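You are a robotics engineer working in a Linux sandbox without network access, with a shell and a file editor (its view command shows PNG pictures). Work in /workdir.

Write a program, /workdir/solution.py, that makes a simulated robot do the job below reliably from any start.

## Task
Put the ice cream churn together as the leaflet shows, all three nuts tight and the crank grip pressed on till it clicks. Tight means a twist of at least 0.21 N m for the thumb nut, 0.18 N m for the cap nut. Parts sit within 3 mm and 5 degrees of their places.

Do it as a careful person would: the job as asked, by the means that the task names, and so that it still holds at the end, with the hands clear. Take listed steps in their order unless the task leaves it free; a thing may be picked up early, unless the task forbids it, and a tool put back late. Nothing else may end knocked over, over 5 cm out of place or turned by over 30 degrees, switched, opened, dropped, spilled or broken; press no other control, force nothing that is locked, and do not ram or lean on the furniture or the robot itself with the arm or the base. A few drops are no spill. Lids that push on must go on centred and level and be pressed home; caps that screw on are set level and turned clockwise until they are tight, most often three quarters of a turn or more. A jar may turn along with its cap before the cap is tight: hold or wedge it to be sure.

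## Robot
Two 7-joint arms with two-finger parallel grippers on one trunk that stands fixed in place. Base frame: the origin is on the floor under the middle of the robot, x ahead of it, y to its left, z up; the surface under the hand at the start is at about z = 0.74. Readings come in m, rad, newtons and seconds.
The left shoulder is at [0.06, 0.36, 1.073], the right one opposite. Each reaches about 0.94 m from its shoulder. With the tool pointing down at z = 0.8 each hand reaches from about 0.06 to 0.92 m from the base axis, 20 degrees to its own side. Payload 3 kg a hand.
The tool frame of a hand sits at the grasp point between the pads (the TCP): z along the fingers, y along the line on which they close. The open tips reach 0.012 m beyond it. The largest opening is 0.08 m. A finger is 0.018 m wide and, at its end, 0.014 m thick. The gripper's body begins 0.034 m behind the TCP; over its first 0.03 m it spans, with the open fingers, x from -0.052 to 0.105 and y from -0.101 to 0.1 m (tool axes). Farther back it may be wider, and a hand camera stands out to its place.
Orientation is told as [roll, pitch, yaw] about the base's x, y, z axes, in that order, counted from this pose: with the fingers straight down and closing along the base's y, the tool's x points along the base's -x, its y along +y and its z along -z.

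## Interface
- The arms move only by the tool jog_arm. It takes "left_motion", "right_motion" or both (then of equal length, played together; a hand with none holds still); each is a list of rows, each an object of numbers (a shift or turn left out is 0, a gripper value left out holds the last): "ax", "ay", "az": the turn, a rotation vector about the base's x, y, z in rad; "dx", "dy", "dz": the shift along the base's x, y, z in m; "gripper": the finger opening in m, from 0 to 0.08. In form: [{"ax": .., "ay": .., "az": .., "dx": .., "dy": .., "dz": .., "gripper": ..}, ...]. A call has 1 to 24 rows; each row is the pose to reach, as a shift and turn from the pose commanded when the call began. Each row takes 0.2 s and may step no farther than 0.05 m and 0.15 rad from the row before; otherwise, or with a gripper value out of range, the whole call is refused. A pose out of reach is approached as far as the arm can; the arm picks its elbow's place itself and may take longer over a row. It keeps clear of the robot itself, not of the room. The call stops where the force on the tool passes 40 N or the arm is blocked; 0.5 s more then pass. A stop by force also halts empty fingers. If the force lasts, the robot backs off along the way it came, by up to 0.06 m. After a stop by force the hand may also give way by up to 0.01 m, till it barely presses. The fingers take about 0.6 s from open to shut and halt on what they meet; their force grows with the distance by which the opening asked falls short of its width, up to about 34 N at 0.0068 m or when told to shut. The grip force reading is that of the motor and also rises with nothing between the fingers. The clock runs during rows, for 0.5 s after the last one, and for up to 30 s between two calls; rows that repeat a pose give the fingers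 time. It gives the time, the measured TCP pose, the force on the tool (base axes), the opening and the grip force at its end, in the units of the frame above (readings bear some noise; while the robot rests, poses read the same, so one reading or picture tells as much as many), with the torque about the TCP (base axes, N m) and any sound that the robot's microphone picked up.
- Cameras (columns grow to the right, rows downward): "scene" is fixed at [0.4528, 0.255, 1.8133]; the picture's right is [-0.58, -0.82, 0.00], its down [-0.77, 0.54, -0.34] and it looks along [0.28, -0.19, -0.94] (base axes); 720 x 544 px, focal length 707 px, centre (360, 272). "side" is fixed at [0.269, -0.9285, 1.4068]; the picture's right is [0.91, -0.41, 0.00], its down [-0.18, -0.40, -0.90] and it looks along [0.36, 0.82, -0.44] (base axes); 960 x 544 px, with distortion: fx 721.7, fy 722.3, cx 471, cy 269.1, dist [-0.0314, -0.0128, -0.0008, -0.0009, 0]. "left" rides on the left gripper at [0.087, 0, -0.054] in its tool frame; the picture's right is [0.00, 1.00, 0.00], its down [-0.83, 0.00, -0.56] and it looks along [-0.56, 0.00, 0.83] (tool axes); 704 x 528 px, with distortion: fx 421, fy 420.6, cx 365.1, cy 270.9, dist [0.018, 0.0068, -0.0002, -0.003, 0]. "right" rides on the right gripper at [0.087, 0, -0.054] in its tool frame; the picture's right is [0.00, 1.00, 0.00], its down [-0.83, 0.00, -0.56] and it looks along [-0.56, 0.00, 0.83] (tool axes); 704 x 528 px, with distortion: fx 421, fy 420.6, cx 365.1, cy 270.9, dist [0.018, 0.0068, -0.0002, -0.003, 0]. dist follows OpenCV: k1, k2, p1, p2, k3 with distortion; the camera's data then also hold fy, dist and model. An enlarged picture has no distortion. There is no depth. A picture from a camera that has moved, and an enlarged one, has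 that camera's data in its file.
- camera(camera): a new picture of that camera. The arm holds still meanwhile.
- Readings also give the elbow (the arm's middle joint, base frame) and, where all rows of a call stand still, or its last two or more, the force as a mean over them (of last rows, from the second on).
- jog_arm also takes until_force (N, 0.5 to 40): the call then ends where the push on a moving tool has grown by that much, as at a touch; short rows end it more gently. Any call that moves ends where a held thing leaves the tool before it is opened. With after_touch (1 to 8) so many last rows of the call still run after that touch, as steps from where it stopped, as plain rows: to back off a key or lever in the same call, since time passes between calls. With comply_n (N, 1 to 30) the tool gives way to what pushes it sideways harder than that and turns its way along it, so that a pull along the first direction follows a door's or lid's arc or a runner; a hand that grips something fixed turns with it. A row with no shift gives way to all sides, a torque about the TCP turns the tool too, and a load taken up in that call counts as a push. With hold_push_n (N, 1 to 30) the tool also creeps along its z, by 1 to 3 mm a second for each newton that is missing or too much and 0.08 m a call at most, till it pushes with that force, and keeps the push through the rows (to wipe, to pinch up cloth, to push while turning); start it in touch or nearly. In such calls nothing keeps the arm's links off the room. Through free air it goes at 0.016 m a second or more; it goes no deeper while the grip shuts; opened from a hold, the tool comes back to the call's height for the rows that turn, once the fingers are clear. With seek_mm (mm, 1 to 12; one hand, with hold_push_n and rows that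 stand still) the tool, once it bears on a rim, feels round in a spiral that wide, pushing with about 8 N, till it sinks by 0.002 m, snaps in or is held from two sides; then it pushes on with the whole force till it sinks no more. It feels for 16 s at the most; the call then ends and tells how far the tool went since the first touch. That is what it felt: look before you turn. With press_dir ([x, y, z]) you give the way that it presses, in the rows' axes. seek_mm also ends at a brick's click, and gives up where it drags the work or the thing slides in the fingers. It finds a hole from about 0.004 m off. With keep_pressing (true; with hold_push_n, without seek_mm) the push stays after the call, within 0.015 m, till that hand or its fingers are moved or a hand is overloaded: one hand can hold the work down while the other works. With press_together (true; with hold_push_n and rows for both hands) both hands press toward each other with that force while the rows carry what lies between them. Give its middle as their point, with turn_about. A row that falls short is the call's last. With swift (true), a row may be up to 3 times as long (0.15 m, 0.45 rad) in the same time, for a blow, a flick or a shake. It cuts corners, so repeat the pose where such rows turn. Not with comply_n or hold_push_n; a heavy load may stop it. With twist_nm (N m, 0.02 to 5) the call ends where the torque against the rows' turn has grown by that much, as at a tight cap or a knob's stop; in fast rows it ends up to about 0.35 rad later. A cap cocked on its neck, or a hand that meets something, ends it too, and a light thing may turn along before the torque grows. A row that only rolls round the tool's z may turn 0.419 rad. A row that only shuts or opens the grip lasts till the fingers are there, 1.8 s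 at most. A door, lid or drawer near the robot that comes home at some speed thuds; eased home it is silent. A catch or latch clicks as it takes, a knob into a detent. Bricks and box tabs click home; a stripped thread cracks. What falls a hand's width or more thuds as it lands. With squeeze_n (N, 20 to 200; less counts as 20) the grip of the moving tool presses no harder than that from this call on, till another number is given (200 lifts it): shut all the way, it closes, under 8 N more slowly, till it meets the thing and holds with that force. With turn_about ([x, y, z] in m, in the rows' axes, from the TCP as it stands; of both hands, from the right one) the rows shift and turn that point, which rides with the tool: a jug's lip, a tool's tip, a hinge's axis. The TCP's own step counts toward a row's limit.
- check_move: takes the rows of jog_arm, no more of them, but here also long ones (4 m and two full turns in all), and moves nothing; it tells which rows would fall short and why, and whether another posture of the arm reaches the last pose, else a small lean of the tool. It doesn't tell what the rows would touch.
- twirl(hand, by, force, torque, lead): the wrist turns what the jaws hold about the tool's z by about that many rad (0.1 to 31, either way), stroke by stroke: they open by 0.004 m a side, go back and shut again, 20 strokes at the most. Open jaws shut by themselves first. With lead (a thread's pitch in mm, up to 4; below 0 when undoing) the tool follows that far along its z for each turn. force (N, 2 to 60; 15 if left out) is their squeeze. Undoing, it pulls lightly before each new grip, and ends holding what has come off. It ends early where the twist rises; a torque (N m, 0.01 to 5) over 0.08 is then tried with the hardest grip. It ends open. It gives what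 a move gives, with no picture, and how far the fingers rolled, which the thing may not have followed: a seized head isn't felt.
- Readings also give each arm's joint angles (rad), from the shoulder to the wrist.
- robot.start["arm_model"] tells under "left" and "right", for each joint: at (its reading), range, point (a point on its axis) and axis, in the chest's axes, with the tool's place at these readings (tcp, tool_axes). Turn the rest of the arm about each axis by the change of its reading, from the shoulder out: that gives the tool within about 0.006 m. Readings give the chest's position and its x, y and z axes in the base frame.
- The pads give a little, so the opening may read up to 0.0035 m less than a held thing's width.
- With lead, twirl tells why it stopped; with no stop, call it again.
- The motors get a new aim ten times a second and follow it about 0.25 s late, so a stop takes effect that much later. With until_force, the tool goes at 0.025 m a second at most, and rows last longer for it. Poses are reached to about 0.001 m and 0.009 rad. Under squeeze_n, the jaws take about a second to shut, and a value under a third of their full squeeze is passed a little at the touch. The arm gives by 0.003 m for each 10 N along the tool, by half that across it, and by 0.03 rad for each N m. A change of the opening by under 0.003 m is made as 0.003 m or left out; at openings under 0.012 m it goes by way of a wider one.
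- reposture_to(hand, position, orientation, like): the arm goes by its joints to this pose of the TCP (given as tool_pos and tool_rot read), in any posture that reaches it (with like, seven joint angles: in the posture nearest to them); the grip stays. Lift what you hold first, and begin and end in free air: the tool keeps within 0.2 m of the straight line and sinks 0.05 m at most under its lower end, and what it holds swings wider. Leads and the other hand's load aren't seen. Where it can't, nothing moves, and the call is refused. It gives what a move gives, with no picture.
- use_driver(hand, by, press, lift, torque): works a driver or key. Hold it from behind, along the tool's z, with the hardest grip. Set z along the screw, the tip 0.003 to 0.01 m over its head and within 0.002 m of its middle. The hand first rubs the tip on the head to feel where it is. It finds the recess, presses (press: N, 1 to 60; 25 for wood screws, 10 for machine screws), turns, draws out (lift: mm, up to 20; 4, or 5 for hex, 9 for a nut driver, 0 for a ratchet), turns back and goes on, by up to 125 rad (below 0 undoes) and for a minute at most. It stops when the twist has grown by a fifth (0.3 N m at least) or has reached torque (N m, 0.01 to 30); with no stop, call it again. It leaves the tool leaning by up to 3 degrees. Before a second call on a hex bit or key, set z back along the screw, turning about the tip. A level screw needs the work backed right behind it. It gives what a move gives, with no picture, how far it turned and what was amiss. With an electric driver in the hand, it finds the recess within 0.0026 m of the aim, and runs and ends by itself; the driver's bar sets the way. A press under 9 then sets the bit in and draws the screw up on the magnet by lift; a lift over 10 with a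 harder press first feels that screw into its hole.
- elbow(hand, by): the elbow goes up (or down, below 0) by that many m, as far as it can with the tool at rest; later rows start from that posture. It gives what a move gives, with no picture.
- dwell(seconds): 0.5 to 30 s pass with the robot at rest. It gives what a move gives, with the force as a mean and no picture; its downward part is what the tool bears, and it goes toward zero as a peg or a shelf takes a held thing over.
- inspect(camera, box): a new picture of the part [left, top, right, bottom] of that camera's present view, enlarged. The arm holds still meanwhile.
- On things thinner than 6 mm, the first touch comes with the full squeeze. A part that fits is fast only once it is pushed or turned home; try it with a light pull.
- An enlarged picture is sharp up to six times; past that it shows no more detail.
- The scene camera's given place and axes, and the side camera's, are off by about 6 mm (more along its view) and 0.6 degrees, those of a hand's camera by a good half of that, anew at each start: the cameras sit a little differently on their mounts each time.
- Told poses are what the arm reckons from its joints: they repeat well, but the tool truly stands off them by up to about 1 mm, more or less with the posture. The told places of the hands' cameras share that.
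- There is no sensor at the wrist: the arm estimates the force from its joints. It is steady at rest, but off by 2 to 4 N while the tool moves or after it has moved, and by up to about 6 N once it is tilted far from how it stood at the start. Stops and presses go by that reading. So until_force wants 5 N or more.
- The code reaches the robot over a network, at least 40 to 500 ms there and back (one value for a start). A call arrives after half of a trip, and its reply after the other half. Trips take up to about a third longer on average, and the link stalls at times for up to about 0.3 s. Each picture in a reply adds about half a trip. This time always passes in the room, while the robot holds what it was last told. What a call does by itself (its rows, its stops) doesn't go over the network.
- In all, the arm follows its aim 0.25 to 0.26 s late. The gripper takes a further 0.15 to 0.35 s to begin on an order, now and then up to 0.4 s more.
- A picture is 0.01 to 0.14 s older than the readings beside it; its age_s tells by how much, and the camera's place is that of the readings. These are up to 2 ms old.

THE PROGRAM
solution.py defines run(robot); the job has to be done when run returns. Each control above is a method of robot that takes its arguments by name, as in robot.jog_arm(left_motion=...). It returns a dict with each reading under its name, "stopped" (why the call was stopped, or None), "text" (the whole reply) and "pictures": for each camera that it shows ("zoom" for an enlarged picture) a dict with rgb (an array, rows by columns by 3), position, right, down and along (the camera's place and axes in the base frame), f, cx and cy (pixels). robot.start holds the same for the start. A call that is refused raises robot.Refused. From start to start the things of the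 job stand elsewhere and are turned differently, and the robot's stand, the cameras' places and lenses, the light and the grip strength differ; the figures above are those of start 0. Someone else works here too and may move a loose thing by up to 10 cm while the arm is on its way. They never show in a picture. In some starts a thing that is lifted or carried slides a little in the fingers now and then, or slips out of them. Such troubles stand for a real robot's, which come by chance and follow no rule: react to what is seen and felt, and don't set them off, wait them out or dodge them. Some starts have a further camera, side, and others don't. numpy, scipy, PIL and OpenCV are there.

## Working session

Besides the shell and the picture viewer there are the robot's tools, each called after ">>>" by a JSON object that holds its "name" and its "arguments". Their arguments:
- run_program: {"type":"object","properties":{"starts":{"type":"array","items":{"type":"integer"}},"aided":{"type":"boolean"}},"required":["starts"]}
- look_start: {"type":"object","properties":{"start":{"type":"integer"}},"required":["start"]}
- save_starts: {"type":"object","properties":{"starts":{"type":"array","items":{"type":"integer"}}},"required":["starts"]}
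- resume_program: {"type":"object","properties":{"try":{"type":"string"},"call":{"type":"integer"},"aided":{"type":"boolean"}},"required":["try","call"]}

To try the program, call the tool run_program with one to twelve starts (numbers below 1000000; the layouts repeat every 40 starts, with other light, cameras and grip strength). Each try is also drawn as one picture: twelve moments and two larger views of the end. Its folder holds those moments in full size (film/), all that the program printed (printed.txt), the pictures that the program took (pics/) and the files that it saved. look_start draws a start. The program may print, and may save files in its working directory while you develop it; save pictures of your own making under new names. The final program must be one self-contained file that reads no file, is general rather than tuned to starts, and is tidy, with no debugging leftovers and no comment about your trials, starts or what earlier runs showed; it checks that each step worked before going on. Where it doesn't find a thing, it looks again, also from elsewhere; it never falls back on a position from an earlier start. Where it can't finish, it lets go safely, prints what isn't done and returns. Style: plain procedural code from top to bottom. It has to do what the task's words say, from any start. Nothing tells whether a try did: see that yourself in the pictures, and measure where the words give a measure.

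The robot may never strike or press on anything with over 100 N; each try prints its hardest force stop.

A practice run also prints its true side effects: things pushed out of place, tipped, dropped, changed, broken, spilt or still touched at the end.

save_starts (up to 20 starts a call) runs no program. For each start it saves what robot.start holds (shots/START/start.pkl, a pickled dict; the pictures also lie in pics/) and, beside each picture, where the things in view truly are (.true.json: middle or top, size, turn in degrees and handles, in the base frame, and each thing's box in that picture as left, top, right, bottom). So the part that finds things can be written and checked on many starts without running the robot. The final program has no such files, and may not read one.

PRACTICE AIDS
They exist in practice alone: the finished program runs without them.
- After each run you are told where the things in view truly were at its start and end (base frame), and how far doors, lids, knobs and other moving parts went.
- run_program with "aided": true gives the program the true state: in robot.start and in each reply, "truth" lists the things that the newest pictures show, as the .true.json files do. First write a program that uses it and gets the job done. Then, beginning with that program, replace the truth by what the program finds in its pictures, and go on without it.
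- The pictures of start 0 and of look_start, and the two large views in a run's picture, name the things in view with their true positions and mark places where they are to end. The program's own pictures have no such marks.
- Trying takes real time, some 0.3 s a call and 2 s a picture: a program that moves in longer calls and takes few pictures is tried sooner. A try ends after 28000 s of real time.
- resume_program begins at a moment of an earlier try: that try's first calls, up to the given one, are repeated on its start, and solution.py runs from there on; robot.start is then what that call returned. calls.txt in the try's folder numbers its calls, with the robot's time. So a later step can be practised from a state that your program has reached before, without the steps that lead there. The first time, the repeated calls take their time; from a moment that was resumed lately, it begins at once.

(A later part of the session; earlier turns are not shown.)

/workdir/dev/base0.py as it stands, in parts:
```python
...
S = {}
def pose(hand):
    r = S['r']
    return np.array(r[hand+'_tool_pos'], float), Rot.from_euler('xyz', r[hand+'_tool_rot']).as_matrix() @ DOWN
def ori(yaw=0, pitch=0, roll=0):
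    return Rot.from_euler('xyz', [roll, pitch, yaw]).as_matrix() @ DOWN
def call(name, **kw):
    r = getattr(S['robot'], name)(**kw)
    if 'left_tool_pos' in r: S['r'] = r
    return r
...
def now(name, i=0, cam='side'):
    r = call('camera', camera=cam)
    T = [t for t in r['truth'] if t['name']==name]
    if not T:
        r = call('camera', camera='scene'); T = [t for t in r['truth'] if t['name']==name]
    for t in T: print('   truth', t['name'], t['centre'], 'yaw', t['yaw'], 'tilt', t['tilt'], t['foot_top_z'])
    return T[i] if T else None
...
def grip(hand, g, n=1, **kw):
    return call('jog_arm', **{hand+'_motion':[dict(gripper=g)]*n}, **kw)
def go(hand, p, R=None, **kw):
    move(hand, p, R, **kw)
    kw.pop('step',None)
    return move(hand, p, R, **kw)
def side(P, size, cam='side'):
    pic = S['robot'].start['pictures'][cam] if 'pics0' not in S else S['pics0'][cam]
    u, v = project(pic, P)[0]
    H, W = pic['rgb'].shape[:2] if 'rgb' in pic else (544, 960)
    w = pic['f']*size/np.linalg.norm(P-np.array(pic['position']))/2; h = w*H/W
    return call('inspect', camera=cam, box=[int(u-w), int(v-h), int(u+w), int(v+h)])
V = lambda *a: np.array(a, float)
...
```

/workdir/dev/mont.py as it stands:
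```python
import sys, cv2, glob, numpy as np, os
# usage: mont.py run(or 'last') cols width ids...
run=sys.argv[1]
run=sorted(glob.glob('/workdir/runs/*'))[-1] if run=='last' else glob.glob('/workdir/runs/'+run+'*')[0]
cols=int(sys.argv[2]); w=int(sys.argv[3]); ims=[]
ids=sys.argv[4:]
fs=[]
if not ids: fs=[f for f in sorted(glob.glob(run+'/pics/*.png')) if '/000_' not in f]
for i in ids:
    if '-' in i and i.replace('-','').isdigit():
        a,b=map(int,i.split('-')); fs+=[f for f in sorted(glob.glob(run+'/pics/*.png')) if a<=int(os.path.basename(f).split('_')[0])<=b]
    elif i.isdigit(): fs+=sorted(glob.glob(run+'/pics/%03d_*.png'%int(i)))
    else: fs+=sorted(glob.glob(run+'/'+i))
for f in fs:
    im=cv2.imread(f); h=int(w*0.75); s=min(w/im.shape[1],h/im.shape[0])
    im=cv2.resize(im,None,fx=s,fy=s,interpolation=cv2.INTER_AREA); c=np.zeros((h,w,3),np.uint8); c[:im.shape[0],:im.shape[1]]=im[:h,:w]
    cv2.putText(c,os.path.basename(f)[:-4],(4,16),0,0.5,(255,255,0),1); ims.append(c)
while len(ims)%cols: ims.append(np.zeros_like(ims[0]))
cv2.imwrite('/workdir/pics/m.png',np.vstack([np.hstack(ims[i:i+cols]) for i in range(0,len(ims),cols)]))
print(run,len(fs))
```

>>> {"name": "resume_program", "arguments": {"try": "006_start0", "call": 72, "aided": true}}

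```text
start 0: the program ran to its end; ended at 166 s after 74 calls; force stops 3, the hardest at 242 N; side effects: none; picture: runs/007_start0/film.png
truly, at the start (base frame, m): churn tub middle [0.717, 0.148, 0.821], turned -101.0 degrees; churn canister middle [0.677, 0.35, 0.79], turned -85.0 degrees; dasher middle [0.828, 0.349, 0.82], turned -81.0 degrees; canister lid middle [0.825, 0.476, 0.753], turned -75.0 degrees; churn bridge middle [0.782, -0.034, 0.746], turned 7.0 degrees; churn crank middle [0.884, -0.165, 0.758], turned -85.0 degrees; thumb nut middle [0.63, -0.117, 0.747], turned -95.0 degrees; thumb nut middle [0.626, -0.057, 0.747], turned -111.0 degrees; cap nut middle [0.765, -0.105, 0.75], turned -81.0 degrees; crank grip middle [0.695, -0.093, 0.763], turned -89.0 degrees
truly, at the end (base frame, m): churn tub middle [0.695, 0.146, 0.821], turned -121.0 degrees; churn canister middle [0.695, 0.147, 0.804], turned -105.0 degrees; dasher middle [0.695, 0.147, 0.834], turned -106.0 degrees; canister lid middle [0.695, 0.147, 0.86], turned -154.0 degrees; churn bridge middle [0.696, 0.006, 0.746], turned 5.0 degrees; churn crank middle [0.884, -0.165, 0.758], turned -85.0 degrees; thumb nut middle [0.63, -0.117, 0.747], turned -95.0 degrees; thumb nut middle [0.626, -0.057, 0.747], turned -111.0 degrees; cap nut middle [0.765, -0.105, 0.75], turned -81.0 degrees; crank grip middle [0.695, -0.093, 0.763], turned -89.0 degrees; dasher stand middle [0.828, 0.349, 0.751], turned -81.0 degrees; churn leaflet middle [1.067, 0.044, 0.873], turned -93.0 degrees
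0.7009, 0.0024, 0.8129] [0.026, -0.021, 0.094] F [-1.2, -2.5, 0.7] T [0.27, -0.23, 0.08] op 0.0 26.5 ['stops so far: 3, the hardest at 242 N']
   truth churn bridge [0.696, 0.006, 0.746] yaw 5.0 tilt 0 [0.74, 0.752]
   truth churn bridge [0.696, 0.006, 0.746] yaw 5.0 tilt 0 [0.74, 0.752]
stopped stopped in row 11 (left hand): the force on the tool changed by as much as was asked; the commanded pose now lies on the row's line, as far along as the tool got
down t 161.1 [0.7179, 0.1478, 0.8872] [-0.007, 0.002, -1.759] F [0.5, 0.0, 0.5] T [0.21, -0.24, 0.02] op 0.0 26.8 ['stops so far: 3, the hardest at 242 N', "stopped in row 11 (left hand): the force on the tool changed by as much as was asked; the commanded pose now lies on the row's line, as far along as the tool got"]
   truth churn bridge [0.696, 0.006, 0.746] yaw 5.0 tilt 0 [0.74, 0.752]
   truth churn bridge [0.696, 0.006, 0.746] yaw 5.0 tilt 0 [0.74, 0.752]
   truth dasher [0.695, 0.147, 0.834] yaw -106.0 tilt 0 [0.758, 0.911]
```

```bash
cd /workdir; dev/pr last 200; python3 dev/mont.py last 4 480
```

```text
/workdir/runs/007_start0
   truth canister lid [0.885, 0.454, 0.753] yaw -76.0 tilt 0 [0.74, 0.765]
at lid t 84.0 [0.8845, 0.4536, 0.7685] [0.0, -0.251, 0.094] F [0.3, -0.3, -0.1] T [0.12, -0.06, -0.04] op 0.0504 0.1 []
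0.7044791442356476
grip t 86.5 [0.8845, 0.4537, 0.7686] [0.0, -0.251, 0.094] F [0.0, -0.4, 0.2] T [0.12, -0.12, -0.04] op 0.0309 33.8 []
   truth canister lid [0.718, 0.148, 0.944] yaw -133.0 tilt 0 [0.931, 0.956]
right t 97.9 [0.6194, -0.0992, 0.9295] [0.003, -1.101, 1.265] F [-0.3, -0.7, 1.2] T [0.34, 0.09, 0.4] op 0.08 0.0 []
stopped stopped in row 15 (left hand): the force on the tool changed by as much as was asked; the commanded pose now lies on the row's line, as far along as the tool got
down t 104.4 [0.7168, 0.1482, 0.8789] [0.002, -0.255, -0.903] F [-0.9, -2.4, 1.9] T [0.24, -0.2, 0.1] op 0.0309 33.5 ["stopped in row 15 (left hand): the force on the tool changed by as much as was as
   truth canister lid [0.717, 0.148, 0.863] yaw -133.0 tilt 0 [0.85, 0.875]
open t 107.2 [0.7169, 0.1481, 0.8789] [0.002, -0.255, -0.903] F [-0.7, -2.4, 2.0] T [0.27, -0.15, 0.11] op 0.0498 0.0 []
   truth canister lid [0.717, 0.148, 0.863] yaw -133.0 tilt 0 [0.85, 0.875]
   truth dasher [0.716, 0.148, 0.834] yaw -101.0 tilt 0 [0.758, 0.911]
   truth churn bridge [0.782, -0.034, 0.746] yaw 7.0 tilt 0 [0.74, 0.752]
0.7429983370660093 0.7130379477911294
   truth churn bridge [0.782, -0.034, 0.746] yaw 7.0 tilt 0 [0.74, 0.752]
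at bridge t 124.7 [0.7828, -0.0346, 0.7546] [0.002, -0.002, 0.122] F [-0.1, -1.1, 1.6] T [0.09, 0.02, 0.09] op 0.05 0.0 []
grip t 126.6 [0.7829, -0.0344, 0.7546] [0.0, -0.004, 0.122] F [0.4, -1.1, 1.7] T [0.12, -0.08, 0.04] op 0.0319 34.0 []
   truth churn bridge [0.781, -0.034, 0.801] yaw 7.0 tilt 0 [0.795, 0.808]
lift t 128.3 [0.7815, -0.0337, 0.8099] [0.002, -0.002, 0.122] F [-2.5, 0.5, -2.0] T [0.0, -0.31, -0.09] op 0.0319 34.0 []
stopped stopped in row 2 (right hand): the force on the tool passed its limit at 67 N (the readings are from after the stop); the commanded pose is now the measured one
stopped stopped in row 2 (right hand): the force on the tool changed by as much as was asked; the commanded pose now lies on the row's line, as far along as the tool got
set t 133.4 [0.6962, 0.0042, 0.801] [0.084, -0.035, 0.143] F [-0.5, -1.2, -1.7] T [0.25, -0.08, -0.05] op 0.0319 34.0 ['stops so far: 1, the hardest at 67 N', "stopped in row 2 (right hand): the force
   truth churn bridge [0.696, 0.006, 0.746] yaw 5.0 tilt 0 [0.74, 0.752]
stopped stopped in row 6 (left hand): the force on the tool passed its limit at 242 N (the readings are from after the stop); the commanded pose is now the measured one
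stopped stopped in row 2 (left hand): the force on the tool passed its limit at 40 N (the readings are from after the stop); the commanded pose is now the measured one
at bridge t 145.9 [0.7007, 0.0022, 0.8126] [0.026, -0.021, 0.094] F [-1.4, -3.3, 0.8] T [0.32, -0.23, 0.1] op 0.0498 0.1 ['stops so far: 3, the hardest at 242 N', 'stopped in row 2 (left hand): the fo
grip t 147.7 [0.7009, 0.0024, 0.8129] [0.026, -0.021, 0.094] F [-1.2, -2.5, 0.7] T [0.27, -0.23, 0.08] op 0.0 26.5 ['stops so far: 3, the hardest at 242 N']
   truth churn bridge [0.696, 0.006, 0.746] yaw 5.0 tilt 0 [0.74, 0.752]
   truth churn bridge [0.696, 0.006, 0.746] yaw 5.0 tilt 0 [0.74, 0.752]
stopped stopped in row 11 (left hand): the force on the tool changed by as much as was asked; the commanded pose now lies on the row's line, as far along as the tool got
down t 161.1 [0.7179, 0.1478, 0.8872] [-0.007, 0.002, -1.759] F [0.5, 0.0, 0.5] T [0.21, -0.24, 0.02] op 0.0 26.8 ['stops so far: 3, the hardest at 242 N', "stopped in row 11 (left hand): the force on
   truth churn bridge [0.696, 0.006, 0.746] yaw 5.0 tilt 0 [0.74, 0.752]
   truth churn bridge [0.696, 0.006, 0.746] yaw 5.0 tilt 0 [0.74, 0.752]
   truth dasher [0.695, 0.147, 0.834] yaw -106.0 tilt 0 [0.758, 0.911]
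/workdir/runs/007_start0 31
```

```bash
cd /workdir; cat >> dev/base0.py <<'EOF'
def rep(tag, hand, r=None):
    r = r or S['r']
    extra = [l[:260] for l in r['text'].split('\n') if not any(l.startswith(k) for k in ('time','left_','right_','chest','left joints','right joints','stops so','stopped in row'))]
    print(tag, 't', r['time'], r[hand+'_tool_pos'], r[hand+'_tool_rot'], 'F', r[hand+'_wrist_force'], 'T', r[hand+'_wrist_torque'], 'op', r[hand+'_opening'], 'STOP' if r['stopped'] else '', extra or '')
def move(hand, p, R=None, grip=None, step=0.04, **kw):
    p0, R0 = pose(hand)
    if R is None: R = R0
    d = np.asarray(p, float) - p0
    w = Rot.from_matrix(R @ R0.T).as_rotvec()
    n = max(1, int(np.ceil(max(np.linalg.norm(d)/step, np.linalg.norm(w)/0.14))))
    for a in range(0, n, 24):
        rows = []
        for i in range(1, min(24, n-a)+1):
            row = dict(zip(('dx','dy','dz','ax','ay','az'), map(float, np.r_[d, w]*i/n)))
            if grip is not None: row['gripper'] = grip
            rows.append(row)
        r = call('jog_arm', **{hand+'_motion': rows}, **kw)
        if r['stopped']:
            if 'as much as was asked' not in r['stopped']: print('stopped', r['stopped'])
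            break
    return r
def look_truth(name, near=None):
    T=[]
    for cam in ('side','scene','left','right'):
        T = [t for t in call('camera', camera=cam)['truth'] if t['name']==name]
        if near is not None: T=[t for t in T if np.linalg.norm(np.array(t['centre'][:2])-near[:2])<0.11]
        if T: break
    if near is not None: T.sort(key=lambda t: np.linalg.norm(np.array(t['centre'][:2])-near[:2]))
    return np.array(T[0]['centre']), np.radians(T[0]['yaw'])
def pick(hand, name, z, R, off=0, op=0.05, near=None, high=0.97):
    c,y=look_truth(name,near)
    go(hand, V(*c[:2],high)+off-V(0.03,0,0), R, grip=op)
    go(hand, V(*c[:2],z+0.06)+off, R)
    c2,y=look_truth(name,c)
    if np.linalg.norm(c2-c)>0.003:
        print('MOVED', name, c, c2); move(hand, V(*c[:2],high)+off, R); return pick(hand,name,z,R,off,op,c2,high)
    move(hand, V(*c[:2],z)+off, R, until_force=10, step=0.01); move(hand, V(*c[:2],z)+off, R, until_force=10)
    grip(hand,0); rep('grip '+name,hand)
    move(hand, V(*c[:2],z+0.05)+off, R); move(hand, V(*c[:2],high)+off-V(0.03,0,0), R)
def press(hand, n, rows=8, **kw):
    r=call('jog_arm', **{hand+'_motion':[dict(dz=0.0)]*rows}, hold_push_n=n, **kw); rep('press %g'%n,hand); return r
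EOF
cat dev/base0.py - > solution.py <<'EOF'
def run(robot):
    S['robot']=robot; S['r']=robot.start; S['pics0']={'side':call('camera',camera='side')['pictures']['side']}
    L='left'; Rr='right'
    go(Rr, V(0.55,-0.4,1.0), ori())
    tub,ty=look_truth('churn tub'); ty+=np.pi/2
    R=ori(ty-np.radians(60)); off=-0.04375*R[:,1]
    pick(L,'churn canister',0.832,R,off,0.03,high=1.0)
    go(L, V(*tub[:2],1.0)+off, R); go(L, V(*tub[:2],0.875)+off, R)
    move(L, V(*tub[:2],0.83)+off, R, until_force=6, step=0.005); rep('down',L)
    grip(L,0.025); move(L, V(*tub[:2],0.97)+off, R); now('churn canister')
    c,dy=look_truth('dasher')
    pick(L,'dasher',0.869,ori(dy+np.pi/2),op=0.04,high=1.01)
    tub,_=look_truth('churn canister')
    R=ori(ty); go(L, V(*tub[:2],1.01), R); go(L, V(*tub[:2],0.91), R)
    move(L, V(*tub[:2],0.87), R, until_force=6, step=0.005); rep('down',L)
    grip(L,0.04); move(L, V(*tub[:2],0.97), R); now('dasher')
    pick(L,'canister lid',0.769,ori(0.1,-0.25))
    R=ori(-0.9,-0.25); go(L, V(*tub[:2],0.96), R); go(L, V(*tub[:2],0.945), R)
    move(L, V(*tub[:2],0.86), R, until_force=6, step=0.003); rep('down',L); now('canister lid')
    for n in (5,10,15,22):
        press(L,n,press_dir=[0,0,-1]); now('canister lid')
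    grip(L,0.05); move(L, V(*tub[:2],0.97), R); now('canister lid'); now('dasher')
    c,by=look_truth('churn bridge')
    pick(L,'churn bridge',0.754,ori(by),op=0.045)
    R=ori(ty-np.pi/2)
    go(L, V(*tub[:2],0.96), R); go(L, V(*tub[:2],0.93), R); now('churn bridge'); call('camera',camera='left'); side(V(*tub[:2],0.9),0.3)
    move(L, V(*tub[:2],0.87), R, until_force=6, step=0.003); rep('down',L); now('churn bridge'); call('camera',camera='left')
    grip(L,0.05); move(L, V(*tub[:2],0.97), R); now('churn bridge'); now('dasher'); now('churn tub'); side(V(*tub[:2],0.9),0.3)
    print('\n'*2+' '*1500)
EOF
```

```text
(no output)
```

>>> {"name": "run_program", "arguments": {"starts": [12], "aided": true}}

```text
start 12: the program ran to its end; ended at 110 s after 101 calls; force stops 0; side effects: none; picture: runs/008_start12/film.png
truly, at the start (base frame, m): churn tub middle [0.735, 0.16, 0.821], turned -87.0 degrees; churn canister middle [0.624, 0.347, 0.79], turned -103.0 degrees; dasher middle [0.776, 0.338, 0.82], turned -102.0 degrees; canister lid middle [0.754, 0.47, 0.753], turned -69.0 degrees; churn bridge middle [0.678, -0.051, 0.746], turned -1.0 degrees; churn crank middle [0.799, -0.174, 0.758], turned -93.0 degrees; thumb nut middle [0.607, -0.108, 0.747], turned -92.0 degrees; thumb nut middle [0.636, -0.196, 0.747], turned -74.0 degrees; cap nut middle [0.711, -0.116, 0.75], turned -96.0 degrees; crank grip middle [0.699, -0.185, 0.763], turned -114.0 degrees; dasher stand middle [0.776, 0.338, 0.751], turned -102.0 degrees
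truly, at the end (base frame, m): churn tub middle [0.735, 0.16, 0.821], turned -87.0 degrees; churn canister middle [0.735, 0.16, 0.804], turned -103.0 degrees; dasher middle [0.735, 0.16, 0.834], turned -87.0 degrees; canister lid middle [0.735, 0.16, 0.86], turned -127.0 degrees; churn bridge middle [0.735, 0.16, 0.882], turned -87.0 degrees; churn crank middle [0.799, -0.174, 0.758], turned -93.0 degrees; thumb nut middle [0.607, -0.108, 0.747], turned -92.0 degrees; thumb nut middle [0.636, -0.196, 0.747], turned -74.0 degrees; cap nut middle [0.711, -0.116, 0.75], turned -96.0 degrees; crank grip middle [0.699, -0.185, 0.763], turned -114.0 degrees; dasher stand middle [0.776, 0.338, 0.751], turned -102.0 degrees; churn leaflet middle [1.031, 0.032, 0.873], turned -105.0 degrees; jar lid middle [0.676, -0.705, 0.76], turned -90.0 degrees; jar lid middle [0.756, -0.705, 0.76], turned -90.0 degrees
d [0.735, 0.16, 0.86] yaw -127.0 tilt 0 [0.847, 0.873]
press 22 t 80.8 [0.7348, 0.1606, 0.876] [0.004, -0.252, -0.899] F [-4.5, 1.2, 20.8] T [0.15, 0.17, 0.16] op 0.0304  
   truth canister lid [0.735, 0.159, 0.86] yaw -127.0 tilt 0 [0.847, 0.872]
   truth canister lid [0.735, 0.159, 0.86] yaw -127.0 tilt 0 [0.847, 0.873]
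   truth dasher [0.735, 0.16, 0.834] yaw -88.0 tilt 0 [0.758, 0.911]
grip churn bridge t 95.6 [0.6784, -0.0512, 0.7538] [0.0, 0.0, -0.017] F [-0.8, -0.7, 0.3] T [0.09, -0.23, 0.0] op 0.0319  
   truth churn bridge [0.734, 0.16, 0.922] yaw -87.0 tilt 0 [0.915, 0.928]
down t 107.0 [0.7348, 0.16, 0.9057] [-0.002, 0.0, -1.517] F [0.8, -0.2, -3.1] T [0.1, -0.03, -0.08] op 0.0319 STOP 
   truth churn bridge [0.734, 0.16, 0.898] yaw -87.0 tilt 2 [0.889, 0.907]
   truth churn bridge [0.735, 0.16, 0.882] yaw -87.0 tilt 0 [0.876, 0.888]
   truth dasher [0.735, 0.16, 0.834] yaw -87.0 tilt 0 [0.758, 0.911]
   truth churn tub [0.735, 0.16, 0.821] yaw -87.0 tilt 0 [0.74, 0.902]
```

```bash
cd /workdir; dev/pr last 400; python3 dev/mont.py last 2 640 'pics/*zoom.png' 'pics/*[1-9]*_left.png'
```

```text
/workdir/runs/008_start12
grip churn canister t 13.6 [0.5878, 0.3229, 0.8324] [0.005, -0.003, -0.995] F [-1.7, 1.3, 1.5] T [0.06, -0.24, 0.03] op 0.0041  
down t 23.2 [0.6987, 0.1365, 0.8461] [0.009, -0.002, -0.997] F [1.5, -0.3, -2.6] T [0.03, -0.02, 0.05] op 0.0041 STOP 
   truth churn canister [0.734, 0.16, 0.804] yaw -103.0 tilt 0 [0.754, 0.854]
grip dasher t 36.6 [0.7759, 0.3376, 0.8698] [0.003, -0.009, -0.209] F [-0.5, -0.1, 0.7] T [-0.02, 0.02, -0.02] op 0.0139  
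down t 45.9 [0.7346, 0.1607, 0.8837] [-0.004, -0.003, 0.047] F [0.2, 0.5, 1.0] T [-0.07, -0.17, 0.1] op 0.0139 STOP 
   truth dasher [0.737, 0.157, 0.834] yaw -88.0 tilt 3 [0.756, 0.912]
grip canister lid t 60.3 [0.7537, 0.4702, 0.7688] [0.0, -0.25, 0.105] F [-0.6, -0.3, 1.4] T [0.06, -0.13, 0.1] op 0.0304  
down t 71.0 [0.7343, 0.1606, 0.9105] [0.0, -0.25, -0.899] F [-0.6, 0.3, -0.3] T [0.0, -0.14, -0.03] op 0.0304 STOP 
   truth canister lid [0.734, 0.159, 0.895] yaw -127.0 tilt 0 [0.882, 0.907]
press 5 t 73.5 [0.7339, 0.1601, 0.8981] [-0.002, -0.244, -0.897] F [0.1, 0.3, -0.3] T [0.1, 0.03, 0.06] op 0.0304  
   truth canister lid [0.734, 0.159, 0.882] yaw -127.0 tilt 0 [0.869, 0.895]
press 10 t 75.9 [0.7345, 0.1605, 0.8792] [-0.002, -0.246, -0.899] F [-3.1, 0.5, 8.4] T [0.01, 0.1, 0.19] op 0.0304  
   truth canister lid [0.735, 0.159, 0.863] yaw -127.0 tilt 0 [0.85, 0.875]
press 15 t 78.3 [0.7345, 0.1607, 0.8763] [0.002, -0.25, -0.899] F [-1.2, 0.7, 13.0] T [0.17, 0.12, 0.18] op 0.0307  
   truth canister lid [0.735, 0.16, 0.86] yaw -127.0 tilt 0 [0.847, 0.873]
press 22 t 80.8 [0.7348, 0.1606, 0.876] [0.004, -0.252, -0.899] F [-4.5, 1.2, 20.8] T [0.15, 0.17, 0.16] op 0.0304  
   truth canister lid [0.735, 0.159, 0.86] yaw -127.0 tilt 0 [0.847, 0.872]
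   truth canister lid [0.735, 0.159, 0.86] yaw -127.0 tilt 0 [0.847, 0.873]
   truth dasher [0.735, 0.16, 0.834] yaw -88.0 tilt 0 [0.758, 0.911]
grip churn bridge t 95.6 [0.6784, -0.0512, 0.7538] [0.0, 0.0, -0.017] F [-0.8, -0.7, 0.3] T [0.09, -0.23, 0.0] op 0.0319  
   truth churn bridge [0.734, 0.16, 0.922] yaw -87.0 tilt 0 [0.915, 0.928]
down t 107.0 [0.7348, 0.16, 0.9057] [-0.002, 0.0, -1.517] F [0.8, -0.2, -3.1] T [0.1, -0.03, -0.08] op 0.0319 STOP 
   truth churn bridge [0.734, 0.16, 0.898] yaw -87.0 tilt 2 [0.889, 0.907]
   truth churn bridge [0.735, 0.16, 0.882] yaw -87.0 tilt 0 [0.876, 0.888]
   truth dasher [0.735, 0.16, 0.834] yaw -87.0 tilt 0 [0.758, 0.911]
   truth churn tub [0.735, 0.16, 0.821] yaw -87.0 tilt 0 [0.74, 0.902]
/workdir/runs/008_start12 4
```

View /workdir/pics/m.png

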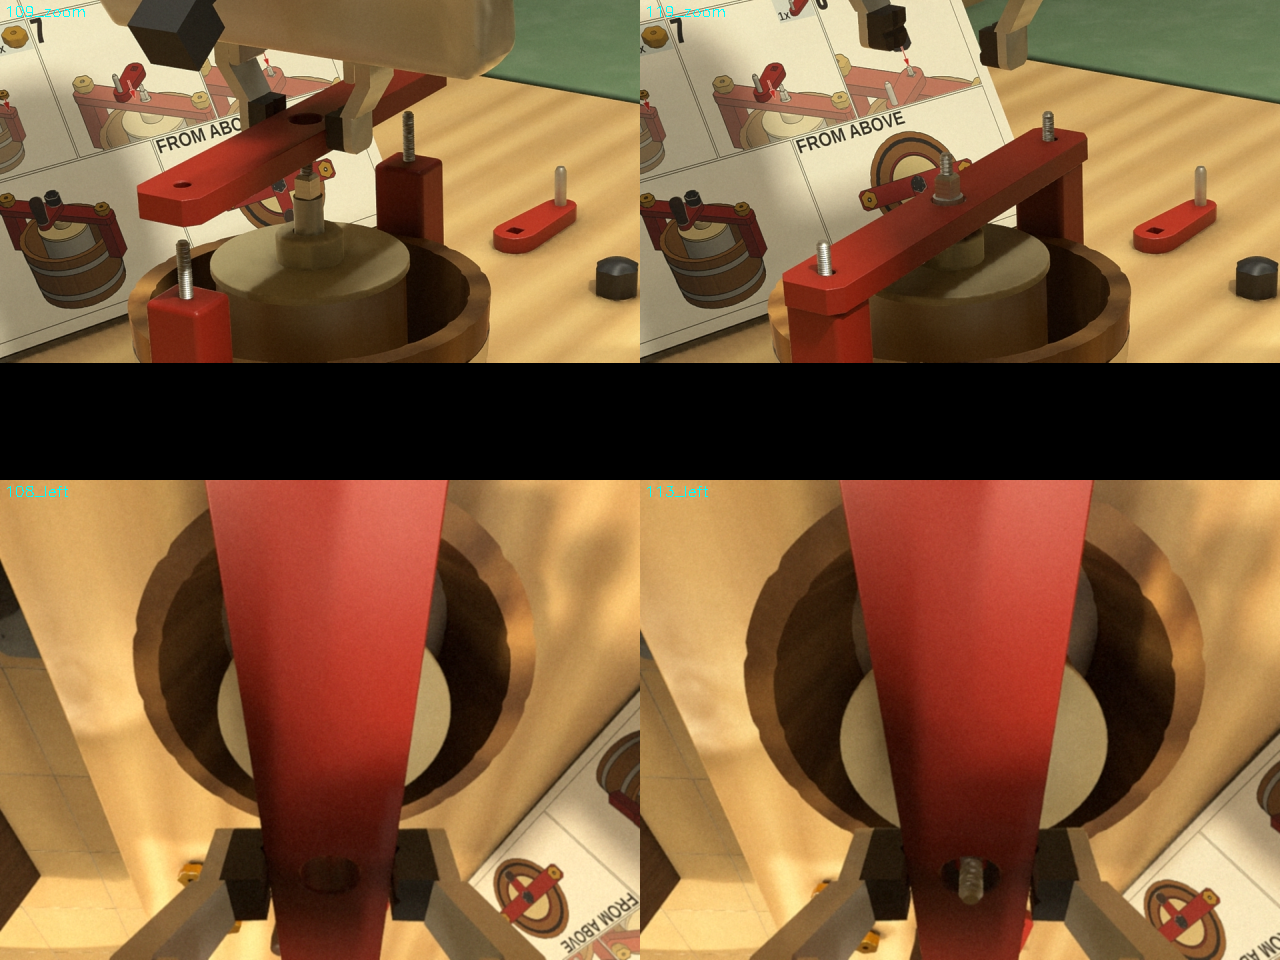

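```bash
cd /workdir; cat dev/base0.py - > solution.py <<'EOF'
def run(robot):
    S['robot']=robot; S['r']=robot.start; S['pics0']={'side':call('camera',camera='side')['pictures']['side']}
    L='left'; Rr='right'
    tub,ty=look_truth('churn tub'); u=V(np.cos(ty),np.sin(ty),0)
    for near,sg in ((V(0.607,-0.108),-1),):
        c,y=look_truth('thumb nut',near)
        pick(L,'thumb nut',0.756,ori(0),op=0.045,near=near)
        call('camera',camera='left')
        st=tub+sg*0.096*u
        R=ori(0.5)
        go(L, V(*st[:2],0.97), R); go(L, V(*st[:2],0.925), R); call('camera',camera='left'); side(V(*st[:2],0.91),0.12)
        move(L, V(*st[:2],0.90), R, until_force=5, step=0.002); rep('down',L); now('thumb nut'); side(V(*st[:2],0.91),0.12)
        for k in range(5):
            r=call('twirl',hand=L,by=6.3 if k==0 else 25,force=15,torque=0.3,lead=1.0); rep('twirl',L); now('thumb nut'); now('churn tub'); side(V(*st[:2],0.91),0.12)
            if k==0: print(r['text'][-600:])
            if 'twist' in r['text']: break
    print('\n'*2+' '*1500)
EOF
```

```text
(no output)
```

>>> {"name": "resume_program", "arguments": {"try": "008_start12", "call": 101, "aided": true}}

```text
start 12: the program ran to its end; ended at 317 s after 40 calls; force stops 0; side effects: none; picture: runs/009_start12/film.png
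truly, at the start (base frame, m): churn tub middle [0.735, 0.16, 0.821], turned -87.0 degrees; churn canister middle [0.624, 0.347, 0.79], turned -103.0 degrees; dasher middle [0.776, 0.338, 0.82], turned -102.0 degrees; canister lid middle [0.754, 0.47, 0.753], turned -69.0 degrees; churn bridge middle [0.678, -0.051, 0.746], turned -1.0 degrees; churn crank middle [0.799, -0.174, 0.758], turned -93.0 degrees; thumb nut middle [0.607, -0.108, 0.747], turned -92.0 degrees; thumb nut middle [0.636, -0.196, 0.747], turned -74.0 degrees; cap nut middle [0.711, -0.116, 0.75], turned -96.0 degrees; crank grip middle [0.699, -0.185, 0.763], turned -114.0 degrees; dasher stand middle [0.776, 0.338, 0.751], turned -102.0 degrees
truly, at the end (base frame, m): churn tub middle [0.735, 0.162, 0.821], turned -88.0 degrees; churn canister middle [0.735, 0.162, 0.804], turned -105.0 degrees; dasher middle [0.734, 0.162, 0.834], turned -89.0 degrees; canister lid middle [0.735, 0.161, 0.86], turned -128.0 degrees; churn bridge middle [0.735, 0.162, 0.882], turned -88.0 degrees; churn crank middle [0.799, -0.174, 0.758], turned -93.0 degrees; thumb nut middle [0.732, 0.258, 0.895], turned -79.0 degrees; thumb nut middle [0.636, -0.196, 0.747], turned -74.0 degrees; cap nut middle [0.711, -0.116, 0.75], turned -96.0 degrees; crank grip middle [0.699, -0.185, 0.763], turned -114.0 degrees; dasher stand middle [0.776, 0.338, 0.751], turned -102.0 degrees; churn leaflet middle [1.031, 0.032, 0.873], turned -105.0 degrees; jar lid middle [0.676, -0.705, 0.76], turned -90.0 degrees; jar lid middle [0.756, -0.705, 0.76], turned -90.0 degrees
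.256, 0.898] yaw 43.0 tilt 0 [0.89, 0.905]
   truth thumb nut [0.636, -0.196, 0.747] yaw -74.0 tilt 0 [0.74, 0.755]
   truth churn tub [0.735, 0.161, 0.821] yaw -87.0 tilt 0 [0.74, 0.902]
twirl t 278.6 [0.7314, 0.2583, 0.9035] [0.0, 0.005, 2.368] F [-1.6, 0.4, 0.7] T [-0.09, -0.14, -0.02] op 0.0438  ['fingers rolled: 15.708', 'strokes: 6']
   truth thumb nut [0.731, 0.257, 0.895] yaw -71.0 tilt 0 [0.888, 0.903]
   truth thumb nut [0.636, -0.196, 0.747] yaw -74.0 tilt 0 [0.74, 0.755]
   truth churn tub [0.735, 0.161, 0.821] yaw -87.0 tilt 0 [0.74, 0.902]
twirl t 316.7 [0.7322, 0.2584, 0.9036] [0.0, 0.004, 2.997] F [-0.6, 0.4, 0.5] T [-0.09, -0.1, -0.1] op 0.0432 STOP ['fingers rolled: 5.585', 'strokes: 4', 'stopped: the twist at the wrist rose to the torque asked for']
   truth thumb nut [0.732, 0.258, 0.895] yaw -79.0 tilt 0 [0.888, 0.903]
   truth thumb nut [0.636, -0.196, 0.747] yaw -74.0 tilt 0 [0.74, 0.755]
   truth churn tub [0.735, 0.162, 0.821] yaw -88.0 tilt 0 [0.74, 0.902]
```

```bash
cd /workdir; dev/pr last 600 | grep -v '0.636, -0.196'; python3 dev/mont.py last 3 480 'pics/*zoom.png' 'pics/*[1-9]*_left.png'
```

```text
/workdir/runs/009_start12
grip thumb nut t 123.0 [0.6071, -0.1077, 0.7558] [-0.002, 0.0, 0.001] F [0.9, 0.4, -0.4] T [-0.04, 0.02, 0.03] op 0.0278  
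down t 134.3 [0.73, 0.2562, 0.9099] [0.002, -0.004, 0.503] F [-0.4, 0.7, -0.5] T [-0.17, -0.09, 0.08] op 0.0278 STOP 
   truth thumb nut [0.73, 0.256, 0.901] yaw -63.0 tilt 0 [0.894, 0.909]
twirl t 154.1 [0.7305, 0.2569, 0.9086] [0.005, 0.002, -2.667] F [-1.2, -0.1, 0.5] T [0.14, -0.06, 0.02] op 0.0438  ['fingers rolled: 6.301', 'strokes: 3']
   truth thumb nut [0.73, 0.256, 0.9] yaw -65.0 tilt 0 [0.893, 0.908]
   truth churn tub [0.735, 0.16, 0.821] yaw -87.0 tilt 0 [0.74, 0.902]
e: 0.1
left_joint angles: [-0.199, 0.613, 0.41, 1.679, -0.29, 0.906, -2.342]
left_elbow: [0.3049, 0.3761, 1.2882]
right_tool_pos: [0.5502, -0.3996, 0.9994]
right_tool_rot: [0.0, 0.0, -0.002]
right_wrist_force: [0.3, 0.0, -1.1]
right_mean force: [0.31, -0.02, -1.23]
right_wrist_torque: [0.03, -0.1, -0.01]
right_opening: 0.08
right_gripper_force: 0.0
right_joint angles: [-0.028, -0.075, -0.052, 2.354, -0.005, 0.862, -0.077]
right_elbow: [0.1191, -0.366, 1.3941]
chest position: [0.0002, 0.0002, 1.073]
chest axes: [[1.0, 0.0, 0.0], [0.0, 1.0, 0.0], [0.0, 0.0, 1.0]]
fingers rolled: 6.301
strokes: 3
twirl t 216.8 [0.7309, 0.2574, 0.9049] [0.0, 0.014, 2.384] F [-1.6, 0.4, 0.0] T [-0.09, -0.29, 0.0] op 0.0429  ['fingers rolled: 16.93', 'strokes: 6']
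   truth thumb nut [0.731, 0.256, 0.898] yaw 43.0 tilt 0 [0.89, 0.905]
   truth churn tub [0.735, 0.161, 0.821] yaw -87.0 tilt 0 [0.74, 0.902]
twirl t 278.6 [0.7314, 0.2583, 0.9035] [0.0, 0.005, 2.368] F [-1.6, 0.4, 0.7] T [-0.09, -0.14, -0.02] op 0.0438  ['fingers rolled: 15.708', 'strokes: 6']
   truth thumb nut [0.731, 0.257, 0.895] yaw -71.0 tilt 0 [0.888, 0.903]
   truth churn tub [0.735, 0.161, 0.821] yaw -87.0 tilt 0 [0.74, 0.902]
twirl t 316.7 [0.7322, 0.2584, 0.9036] [0.0, 0.004, 2.997] F [-0.6, 0.4, 0.5] T [-0.09, -0.1, -0.1] op 0.0432 STOP ['fingers rolled: 5.585', 'strokes: 4', 'stopped: the twist at the wrist rose to the torque asked for']
   truth thumb nut [0.732, 0.258, 0.895] yaw -79.0 tilt 0 [0.888, 0.903]
   truth churn tub [0.735, 0.162, 0.821] yaw -88.0 tilt 0 [0.74, 0.902]
/workdir/runs/009_start12 9
```

View /workdir/pics/m.png

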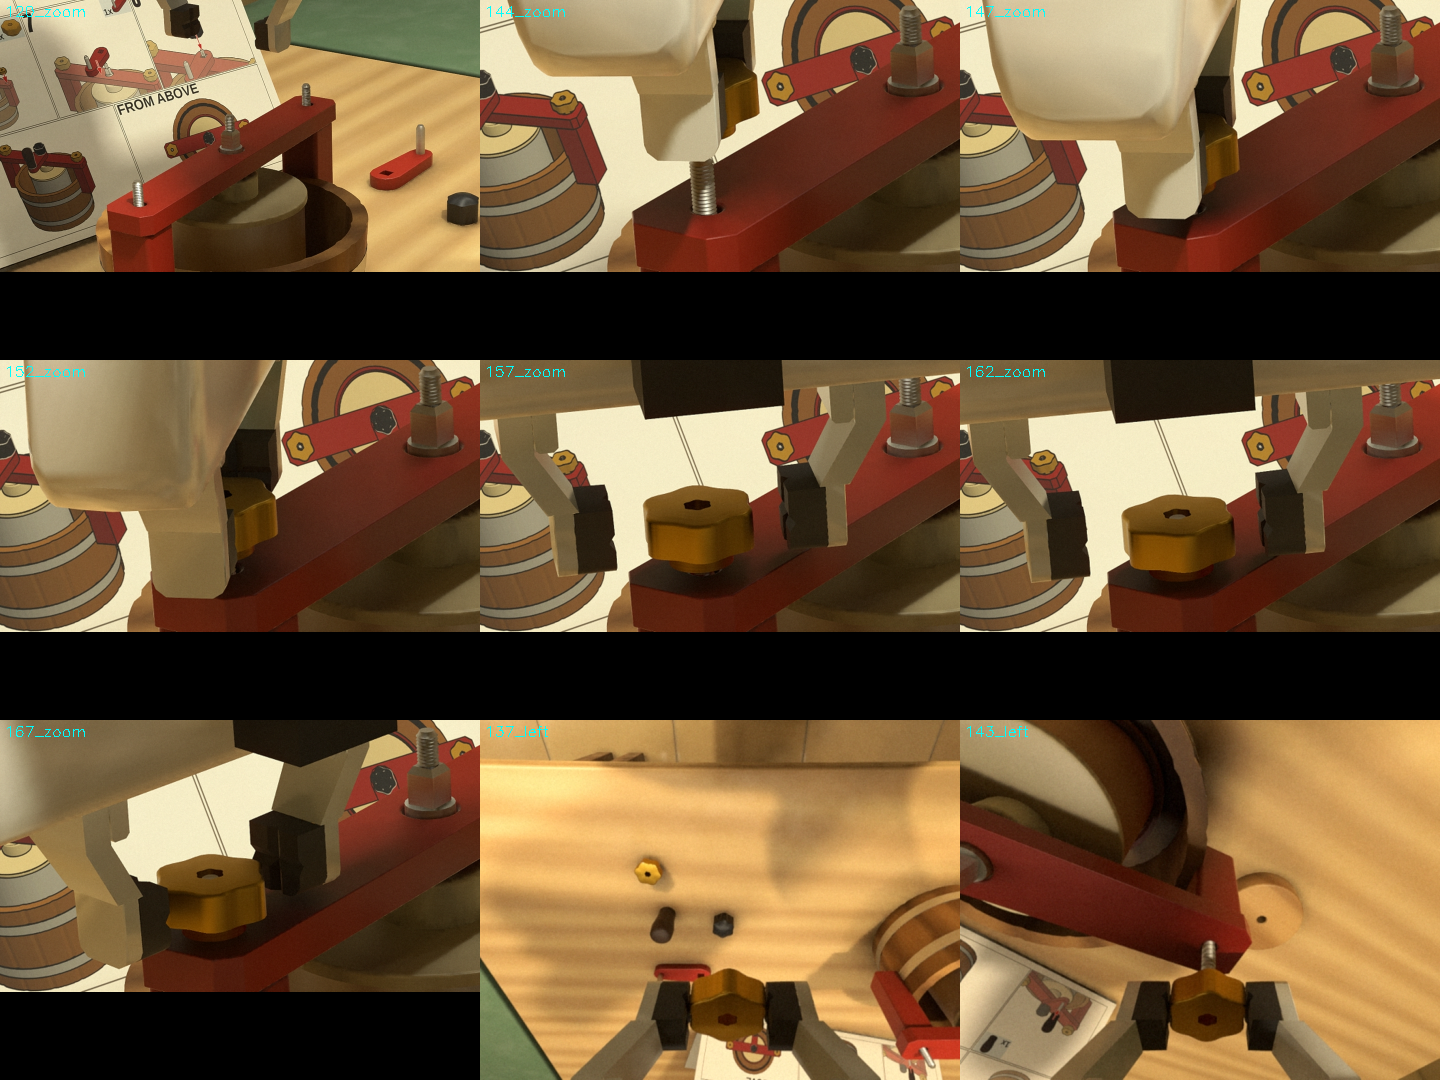

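```bash
cd /workdir; cat dev/base0.py - > solution.py <<'EOF'
def run(robot):
    S['robot']=robot; S['r']=robot.start; S['pics0']={'side':call('camera',camera='side')['pictures']['side']}
    L='left'; Rr='right'
    p,R=pose(L)
    move(L,p,R@Rot.from_rotvec([0,0,-1.0]).as_matrix()); rep('back',L)
    call('jog_arm',left_motion=[dict(az=-0.02*(i+1)) for i in range(8)]); rep('free turn',L)
    grip(L,0); rep('shut',L)
    for tw in (0.15,0.3):
        r=call('jog_arm',left_motion=[dict(az=-0.01*(i+1)) for i in range(24)],twist_nm=tw); rep('twist %g'%tw,L); print(r['stopped']); now('churn tub'); now('thumb nut')
    grip(L,0.045); rep('open',L); p,R=pose(L); move(L,p+V(0,0,0.06),R); move(L,p+V(-0.05,0,0.08),ori(1.9)); move(L,V(0.6,0.3,1.0),ori(0))
    # crank via right
    c,y=look_truth('churn crank'); u=V(np.cos(y),np.sin(y),0)
    R=ori(y+np.pi); pick(Rr,'churn crank',0.754,R,off=-0.0*u,op=0.045,high=0.87); call('camera',camera='right'); now('churn crank')
    R=ori(0); go(Rr,V(0.62,-0.04,0.87),R); move(Rr,V(0.62,-0.04,0.77),R); move(Rr,V(0.62,-0.04,0.745),R,until_force=5,step=0.003); rep('set',Rr)
    grip(Rr,0.045); move(Rr,V(0.62,-0.04,0.9),R); move(Rr,V(0.55,-0.4,1.0),R); now('churn crank')
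    c,y=look_truth('churn crank'); u=V(np.cos(y),np.sin(y),0)
    R=ori(y+np.pi); pick(L,'churn crank',0.754,R,off=-0.026*u,op=0.045); call('camera',camera='left')
    d,dy=look_truth('dasher'); R=ori(dy+np.pi/2)
    go(L,V(*d[:2],0.97),R); go(L,V(*d[:2],0.935),R); now('churn crank'); now('dasher'); call('camera',camera='left'); side(V(*d[:2],0.92),0.15)
    move(L,V(*d[:2],0.89),R,until_force=5,step=0.002); rep('down',L); now('churn crank'); call('camera',camera='left')
    press(L,10); now('churn crank'); side(V(*d[:2],0.92),0.15)
    grip(L,0.045); move(L,V(*d[:2],0.97),R); now('churn crank'); now('dasher'); call('camera',camera='left'); side(V(*d[:2],0.92),0.15)
    print('\n'*2+' '*1500)
EOF
```

```text
(no output)
```

>>> {"name": "resume_program", "arguments": {"try": "009_start12", "call": 141, "aided": true}}

```text
start 12: the program ran to its end; ended at 392 s after 75 calls; force stops 0; side effects: none; picture: runs/010_start12/film.png
truly, at the start (base frame, m): churn tub middle [0.735, 0.16, 0.821], turned -87.0 degrees; churn canister middle [0.624, 0.347, 0.79], turned -103.0 degrees; dasher middle [0.776, 0.338, 0.82], turned -102.0 degrees; canister lid middle [0.754, 0.47, 0.753], turned -69.0 degrees; churn bridge middle [0.678, -0.051, 0.746], turned -1.0 degrees; churn crank middle [0.799, -0.174, 0.758], turned -93.0 degrees; thumb nut middle [0.607, -0.108, 0.747], turned -92.0 degrees; thumb nut middle [0.636, -0.196, 0.747], turned -74.0 degrees; cap nut middle [0.711, -0.116, 0.75], turned -96.0 degrees; crank grip middle [0.699, -0.185, 0.763], turned -114.0 degrees; dasher stand middle [0.776, 0.338, 0.751], turned -102.0 degrees
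truly, at the end (base frame, m): churn tub middle [0.735, 0.162, 0.821], turned -88.0 degrees; churn canister middle [0.735, 0.162, 0.804], turned -105.0 degrees; canister lid middle [0.735, 0.161, 0.86], turned -128.0 degrees; churn bridge middle [0.735, 0.162, 0.882], turned -88.0 degrees; churn crank middle [0.619, -0.039, 0.759], turned -179.0 degrees; thumb nut middle [0.732, 0.258, 0.895], turned -79.0 degrees; thumb nut middle [0.636, -0.196, 0.747], turned -74.0 degrees; cap nut middle [0.711, -0.116, 0.75], turned -96.0 degrees; crank grip middle [0.699, -0.185, 0.763], turned -114.0 degrees; dasher stand middle [0.776, 0.338, 0.751], turned -102.0 degrees; jar lid middle [0.676, -0.705, 0.76], turned -90.0 degrees; churn leaflet middle [1.031, 0.032, 0.873], turned -105.0 degrees; jar lid middle [0.756, -0.705, 0.76], turned -90.0 degrees
1.6] T [0.15, -0.25, 0.07] op 0.0252 STOP 
   truth churn crank [0.619, -0.039, 0.759] yaw -179.0 tilt 0 [0.74, 0.777]
grip churn crank t 375.7 [0.6745, 0.2589, 0.9836] [-0.002, -0.003, 1.758] F [-1.9, 0.8, -0.7] T [-0.09, -0.25, -0.04] op 0.0  
   truth churn crank [0.619, -0.039, 0.759] yaw -179.0 tilt 0 [0.74, 0.777]
   truth dasher [0.734, 0.162, 0.834] yaw -89.0 tilt 0 [0.758, 0.911]
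down t 385.9 [0.675, 0.261, 0.9809] [-0.002, -0.003, 1.766] F [-1.0, 1.7, -0.5] T [-0.26, -0.06, 0.02] op 0.0  ['left hand out of reach, approached as far as the arm can: row 2 (row 2: joint 7 at its end (1 is at the shoulder); short by 0.004 m and 0.052 rad)']
   truth churn crank [0.619, -0.039, 0.759] yaw -179.0 tilt 0 [0.74, 0.777]
press 10 t 388.5 [0.6747, 0.261, 0.9499] [-0.002, -0.003, 1.766] F [-0.5, 0.4, 0.1] T [0.04, -0.03, 0.11] op 0.0  
   truth churn crank [0.619, -0.039, 0.759] yaw -179.0 tilt 0 [0.74, 0.777]
   truth churn crank [0.619, -0.039, 0.759] yaw -179.0 tilt 0 [0.74, 0.777]
```

```bash
cd /workdir; dev/pr last 300 | grep -v '0.636, -0.196'; python3 dev/mont.py last 3 480 'pics/*zoom.png' 'pics/*[1-9]*_left.png'
```

```text
/workdir/runs/010_start12
back t 319.7 [0.7322, 0.2586, 0.9035] [0.005, -0.002, -2.283] F [-1.8, 1.0, 1.1] T [-0.1, -0.28, -0.06] op 0.0432  
free turn t 322.0 [0.7323, 0.2582, 0.9037] [0.003, 0.0, -2.443] F [-0.9, 0.2, -0.2] T [0.02, -0.11, -0.07] op 0.0432  
shut t 323.7 [0.7324, 0.2582, 0.9036] [0.003, 0.0, -2.443] F [-1.0, 0.4, -0.1] T [-0.06, -0.13, -0.04] op 0.0278  
twist 0.15 t 324.7 [0.7324, 0.2582, 0.9036] [0.004, 0.0, -2.452] F [-1.6, 0.4, -0.1] T [-0.09, -0.25, -0.17] op 0.0278 STOP 
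stopped in row 3 (left hand): the torque grew by the amount asked; the commanded pose is now the measured one
   truth churn tub [0.735, 0.162, 0.821] yaw -88.0 tilt 0 [0.74, 0.902]
   truth thumb nut [0.732, 0.258, 0.895] yaw -79.0 tilt 0 [0.888, 0.903]
twist 0.3 t 332.8 [0.7323, 0.2582, 0.9036] [0.0, 0.0, -2.681] F [-1.6, 1.1, -0.3] T [0.03, -0.08, 0.1] op 0.027 STOP 
stopped in row 24 (left hand): the torque grew by the amount asked; the commanded pose is now the measured one
   truth churn tub [0.735, 0.162, 0.821] yaw -88.0 tilt 0 [0.74, 0.902]
   truth thumb nut [0.732, 0.258, 0.895] yaw -79.0 tilt 0 [0.888, 0.903]
open t 334.2 [0.7323, 0.2581, 0.9036] [0.0, 0.0, -2.672] F [-0.6, 0.6, -1.4] T [0.06, -0.11, 0.06] op 0.0449  
grip churn crank t 352.7 [0.7983, -0.1741, 0.7532] [0.003, -0.005, 1.519] F [0.2, 2.0, -0.9] T [-0.09, -0.06, 0.05] op 0.0252  
   truth churn crank [0.77, -0.174, 0.875] yaw -93.0 tilt 0 [0.857, 0.894]
set t 362.6 [0.6202, -0.0393, 0.7534] [0.0, -0.002, 0.005] F [-1.2, -0.6, -1.6] T [0.15, -0.25, 0.07] op 0.0252 STOP 
   truth churn crank [0.619, -0.039, 0.759] yaw -179.0 tilt 0 [0.74, 0.777]
grip churn crank t 375.7 [0.6745, 0.2589, 0.9836] [-0.002, -0.003, 1.758] F [-1.9, 0.8, -0.7] T [-0.09, -0.25, -0.04] op 0.0  
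   truth churn crank [0.619, -0.039, 0.759] yaw -179.0 tilt 0 [0.74, 0.777]
   truth dasher [0.734, 0.162, 0.834] yaw -89.0 tilt 0 [0.758, 0.911]
down t 385.9 [0.675, 0.261, 0.9809] [-0.002, -0.003, 1.766] F [-1.0, 1.7, -0.5] T [-0.26, -0.06, 0.02] op 0.0  ['left hand out of reach, approached as far as the arm can: row 2 (row 2: joint 7 at its end (1 is at the shoulder); short by 0.004 m and 0.052 rad)']
   truth churn crank [0.619, -0.039, 0.759] yaw -179.0 tilt 0 [0.74, 0.777]
press 10 t 388.5 [0.6747, 0.261, 0.9499] [-0.002, -0.003, 1.766] F [-0.5, 0.4, 0.1] T [0.04, -0.03, 0.11] op 0.0  
   truth churn crank [0.619, -0.039, 0.759] yaw -179.0 tilt 0 [0.74, 0.777]
   truth churn crank [0.619, -0.039, 0.759] yaw -179.0 tilt 0 [0.74, 0.777]
/workdir/runs/010_start12 8
```

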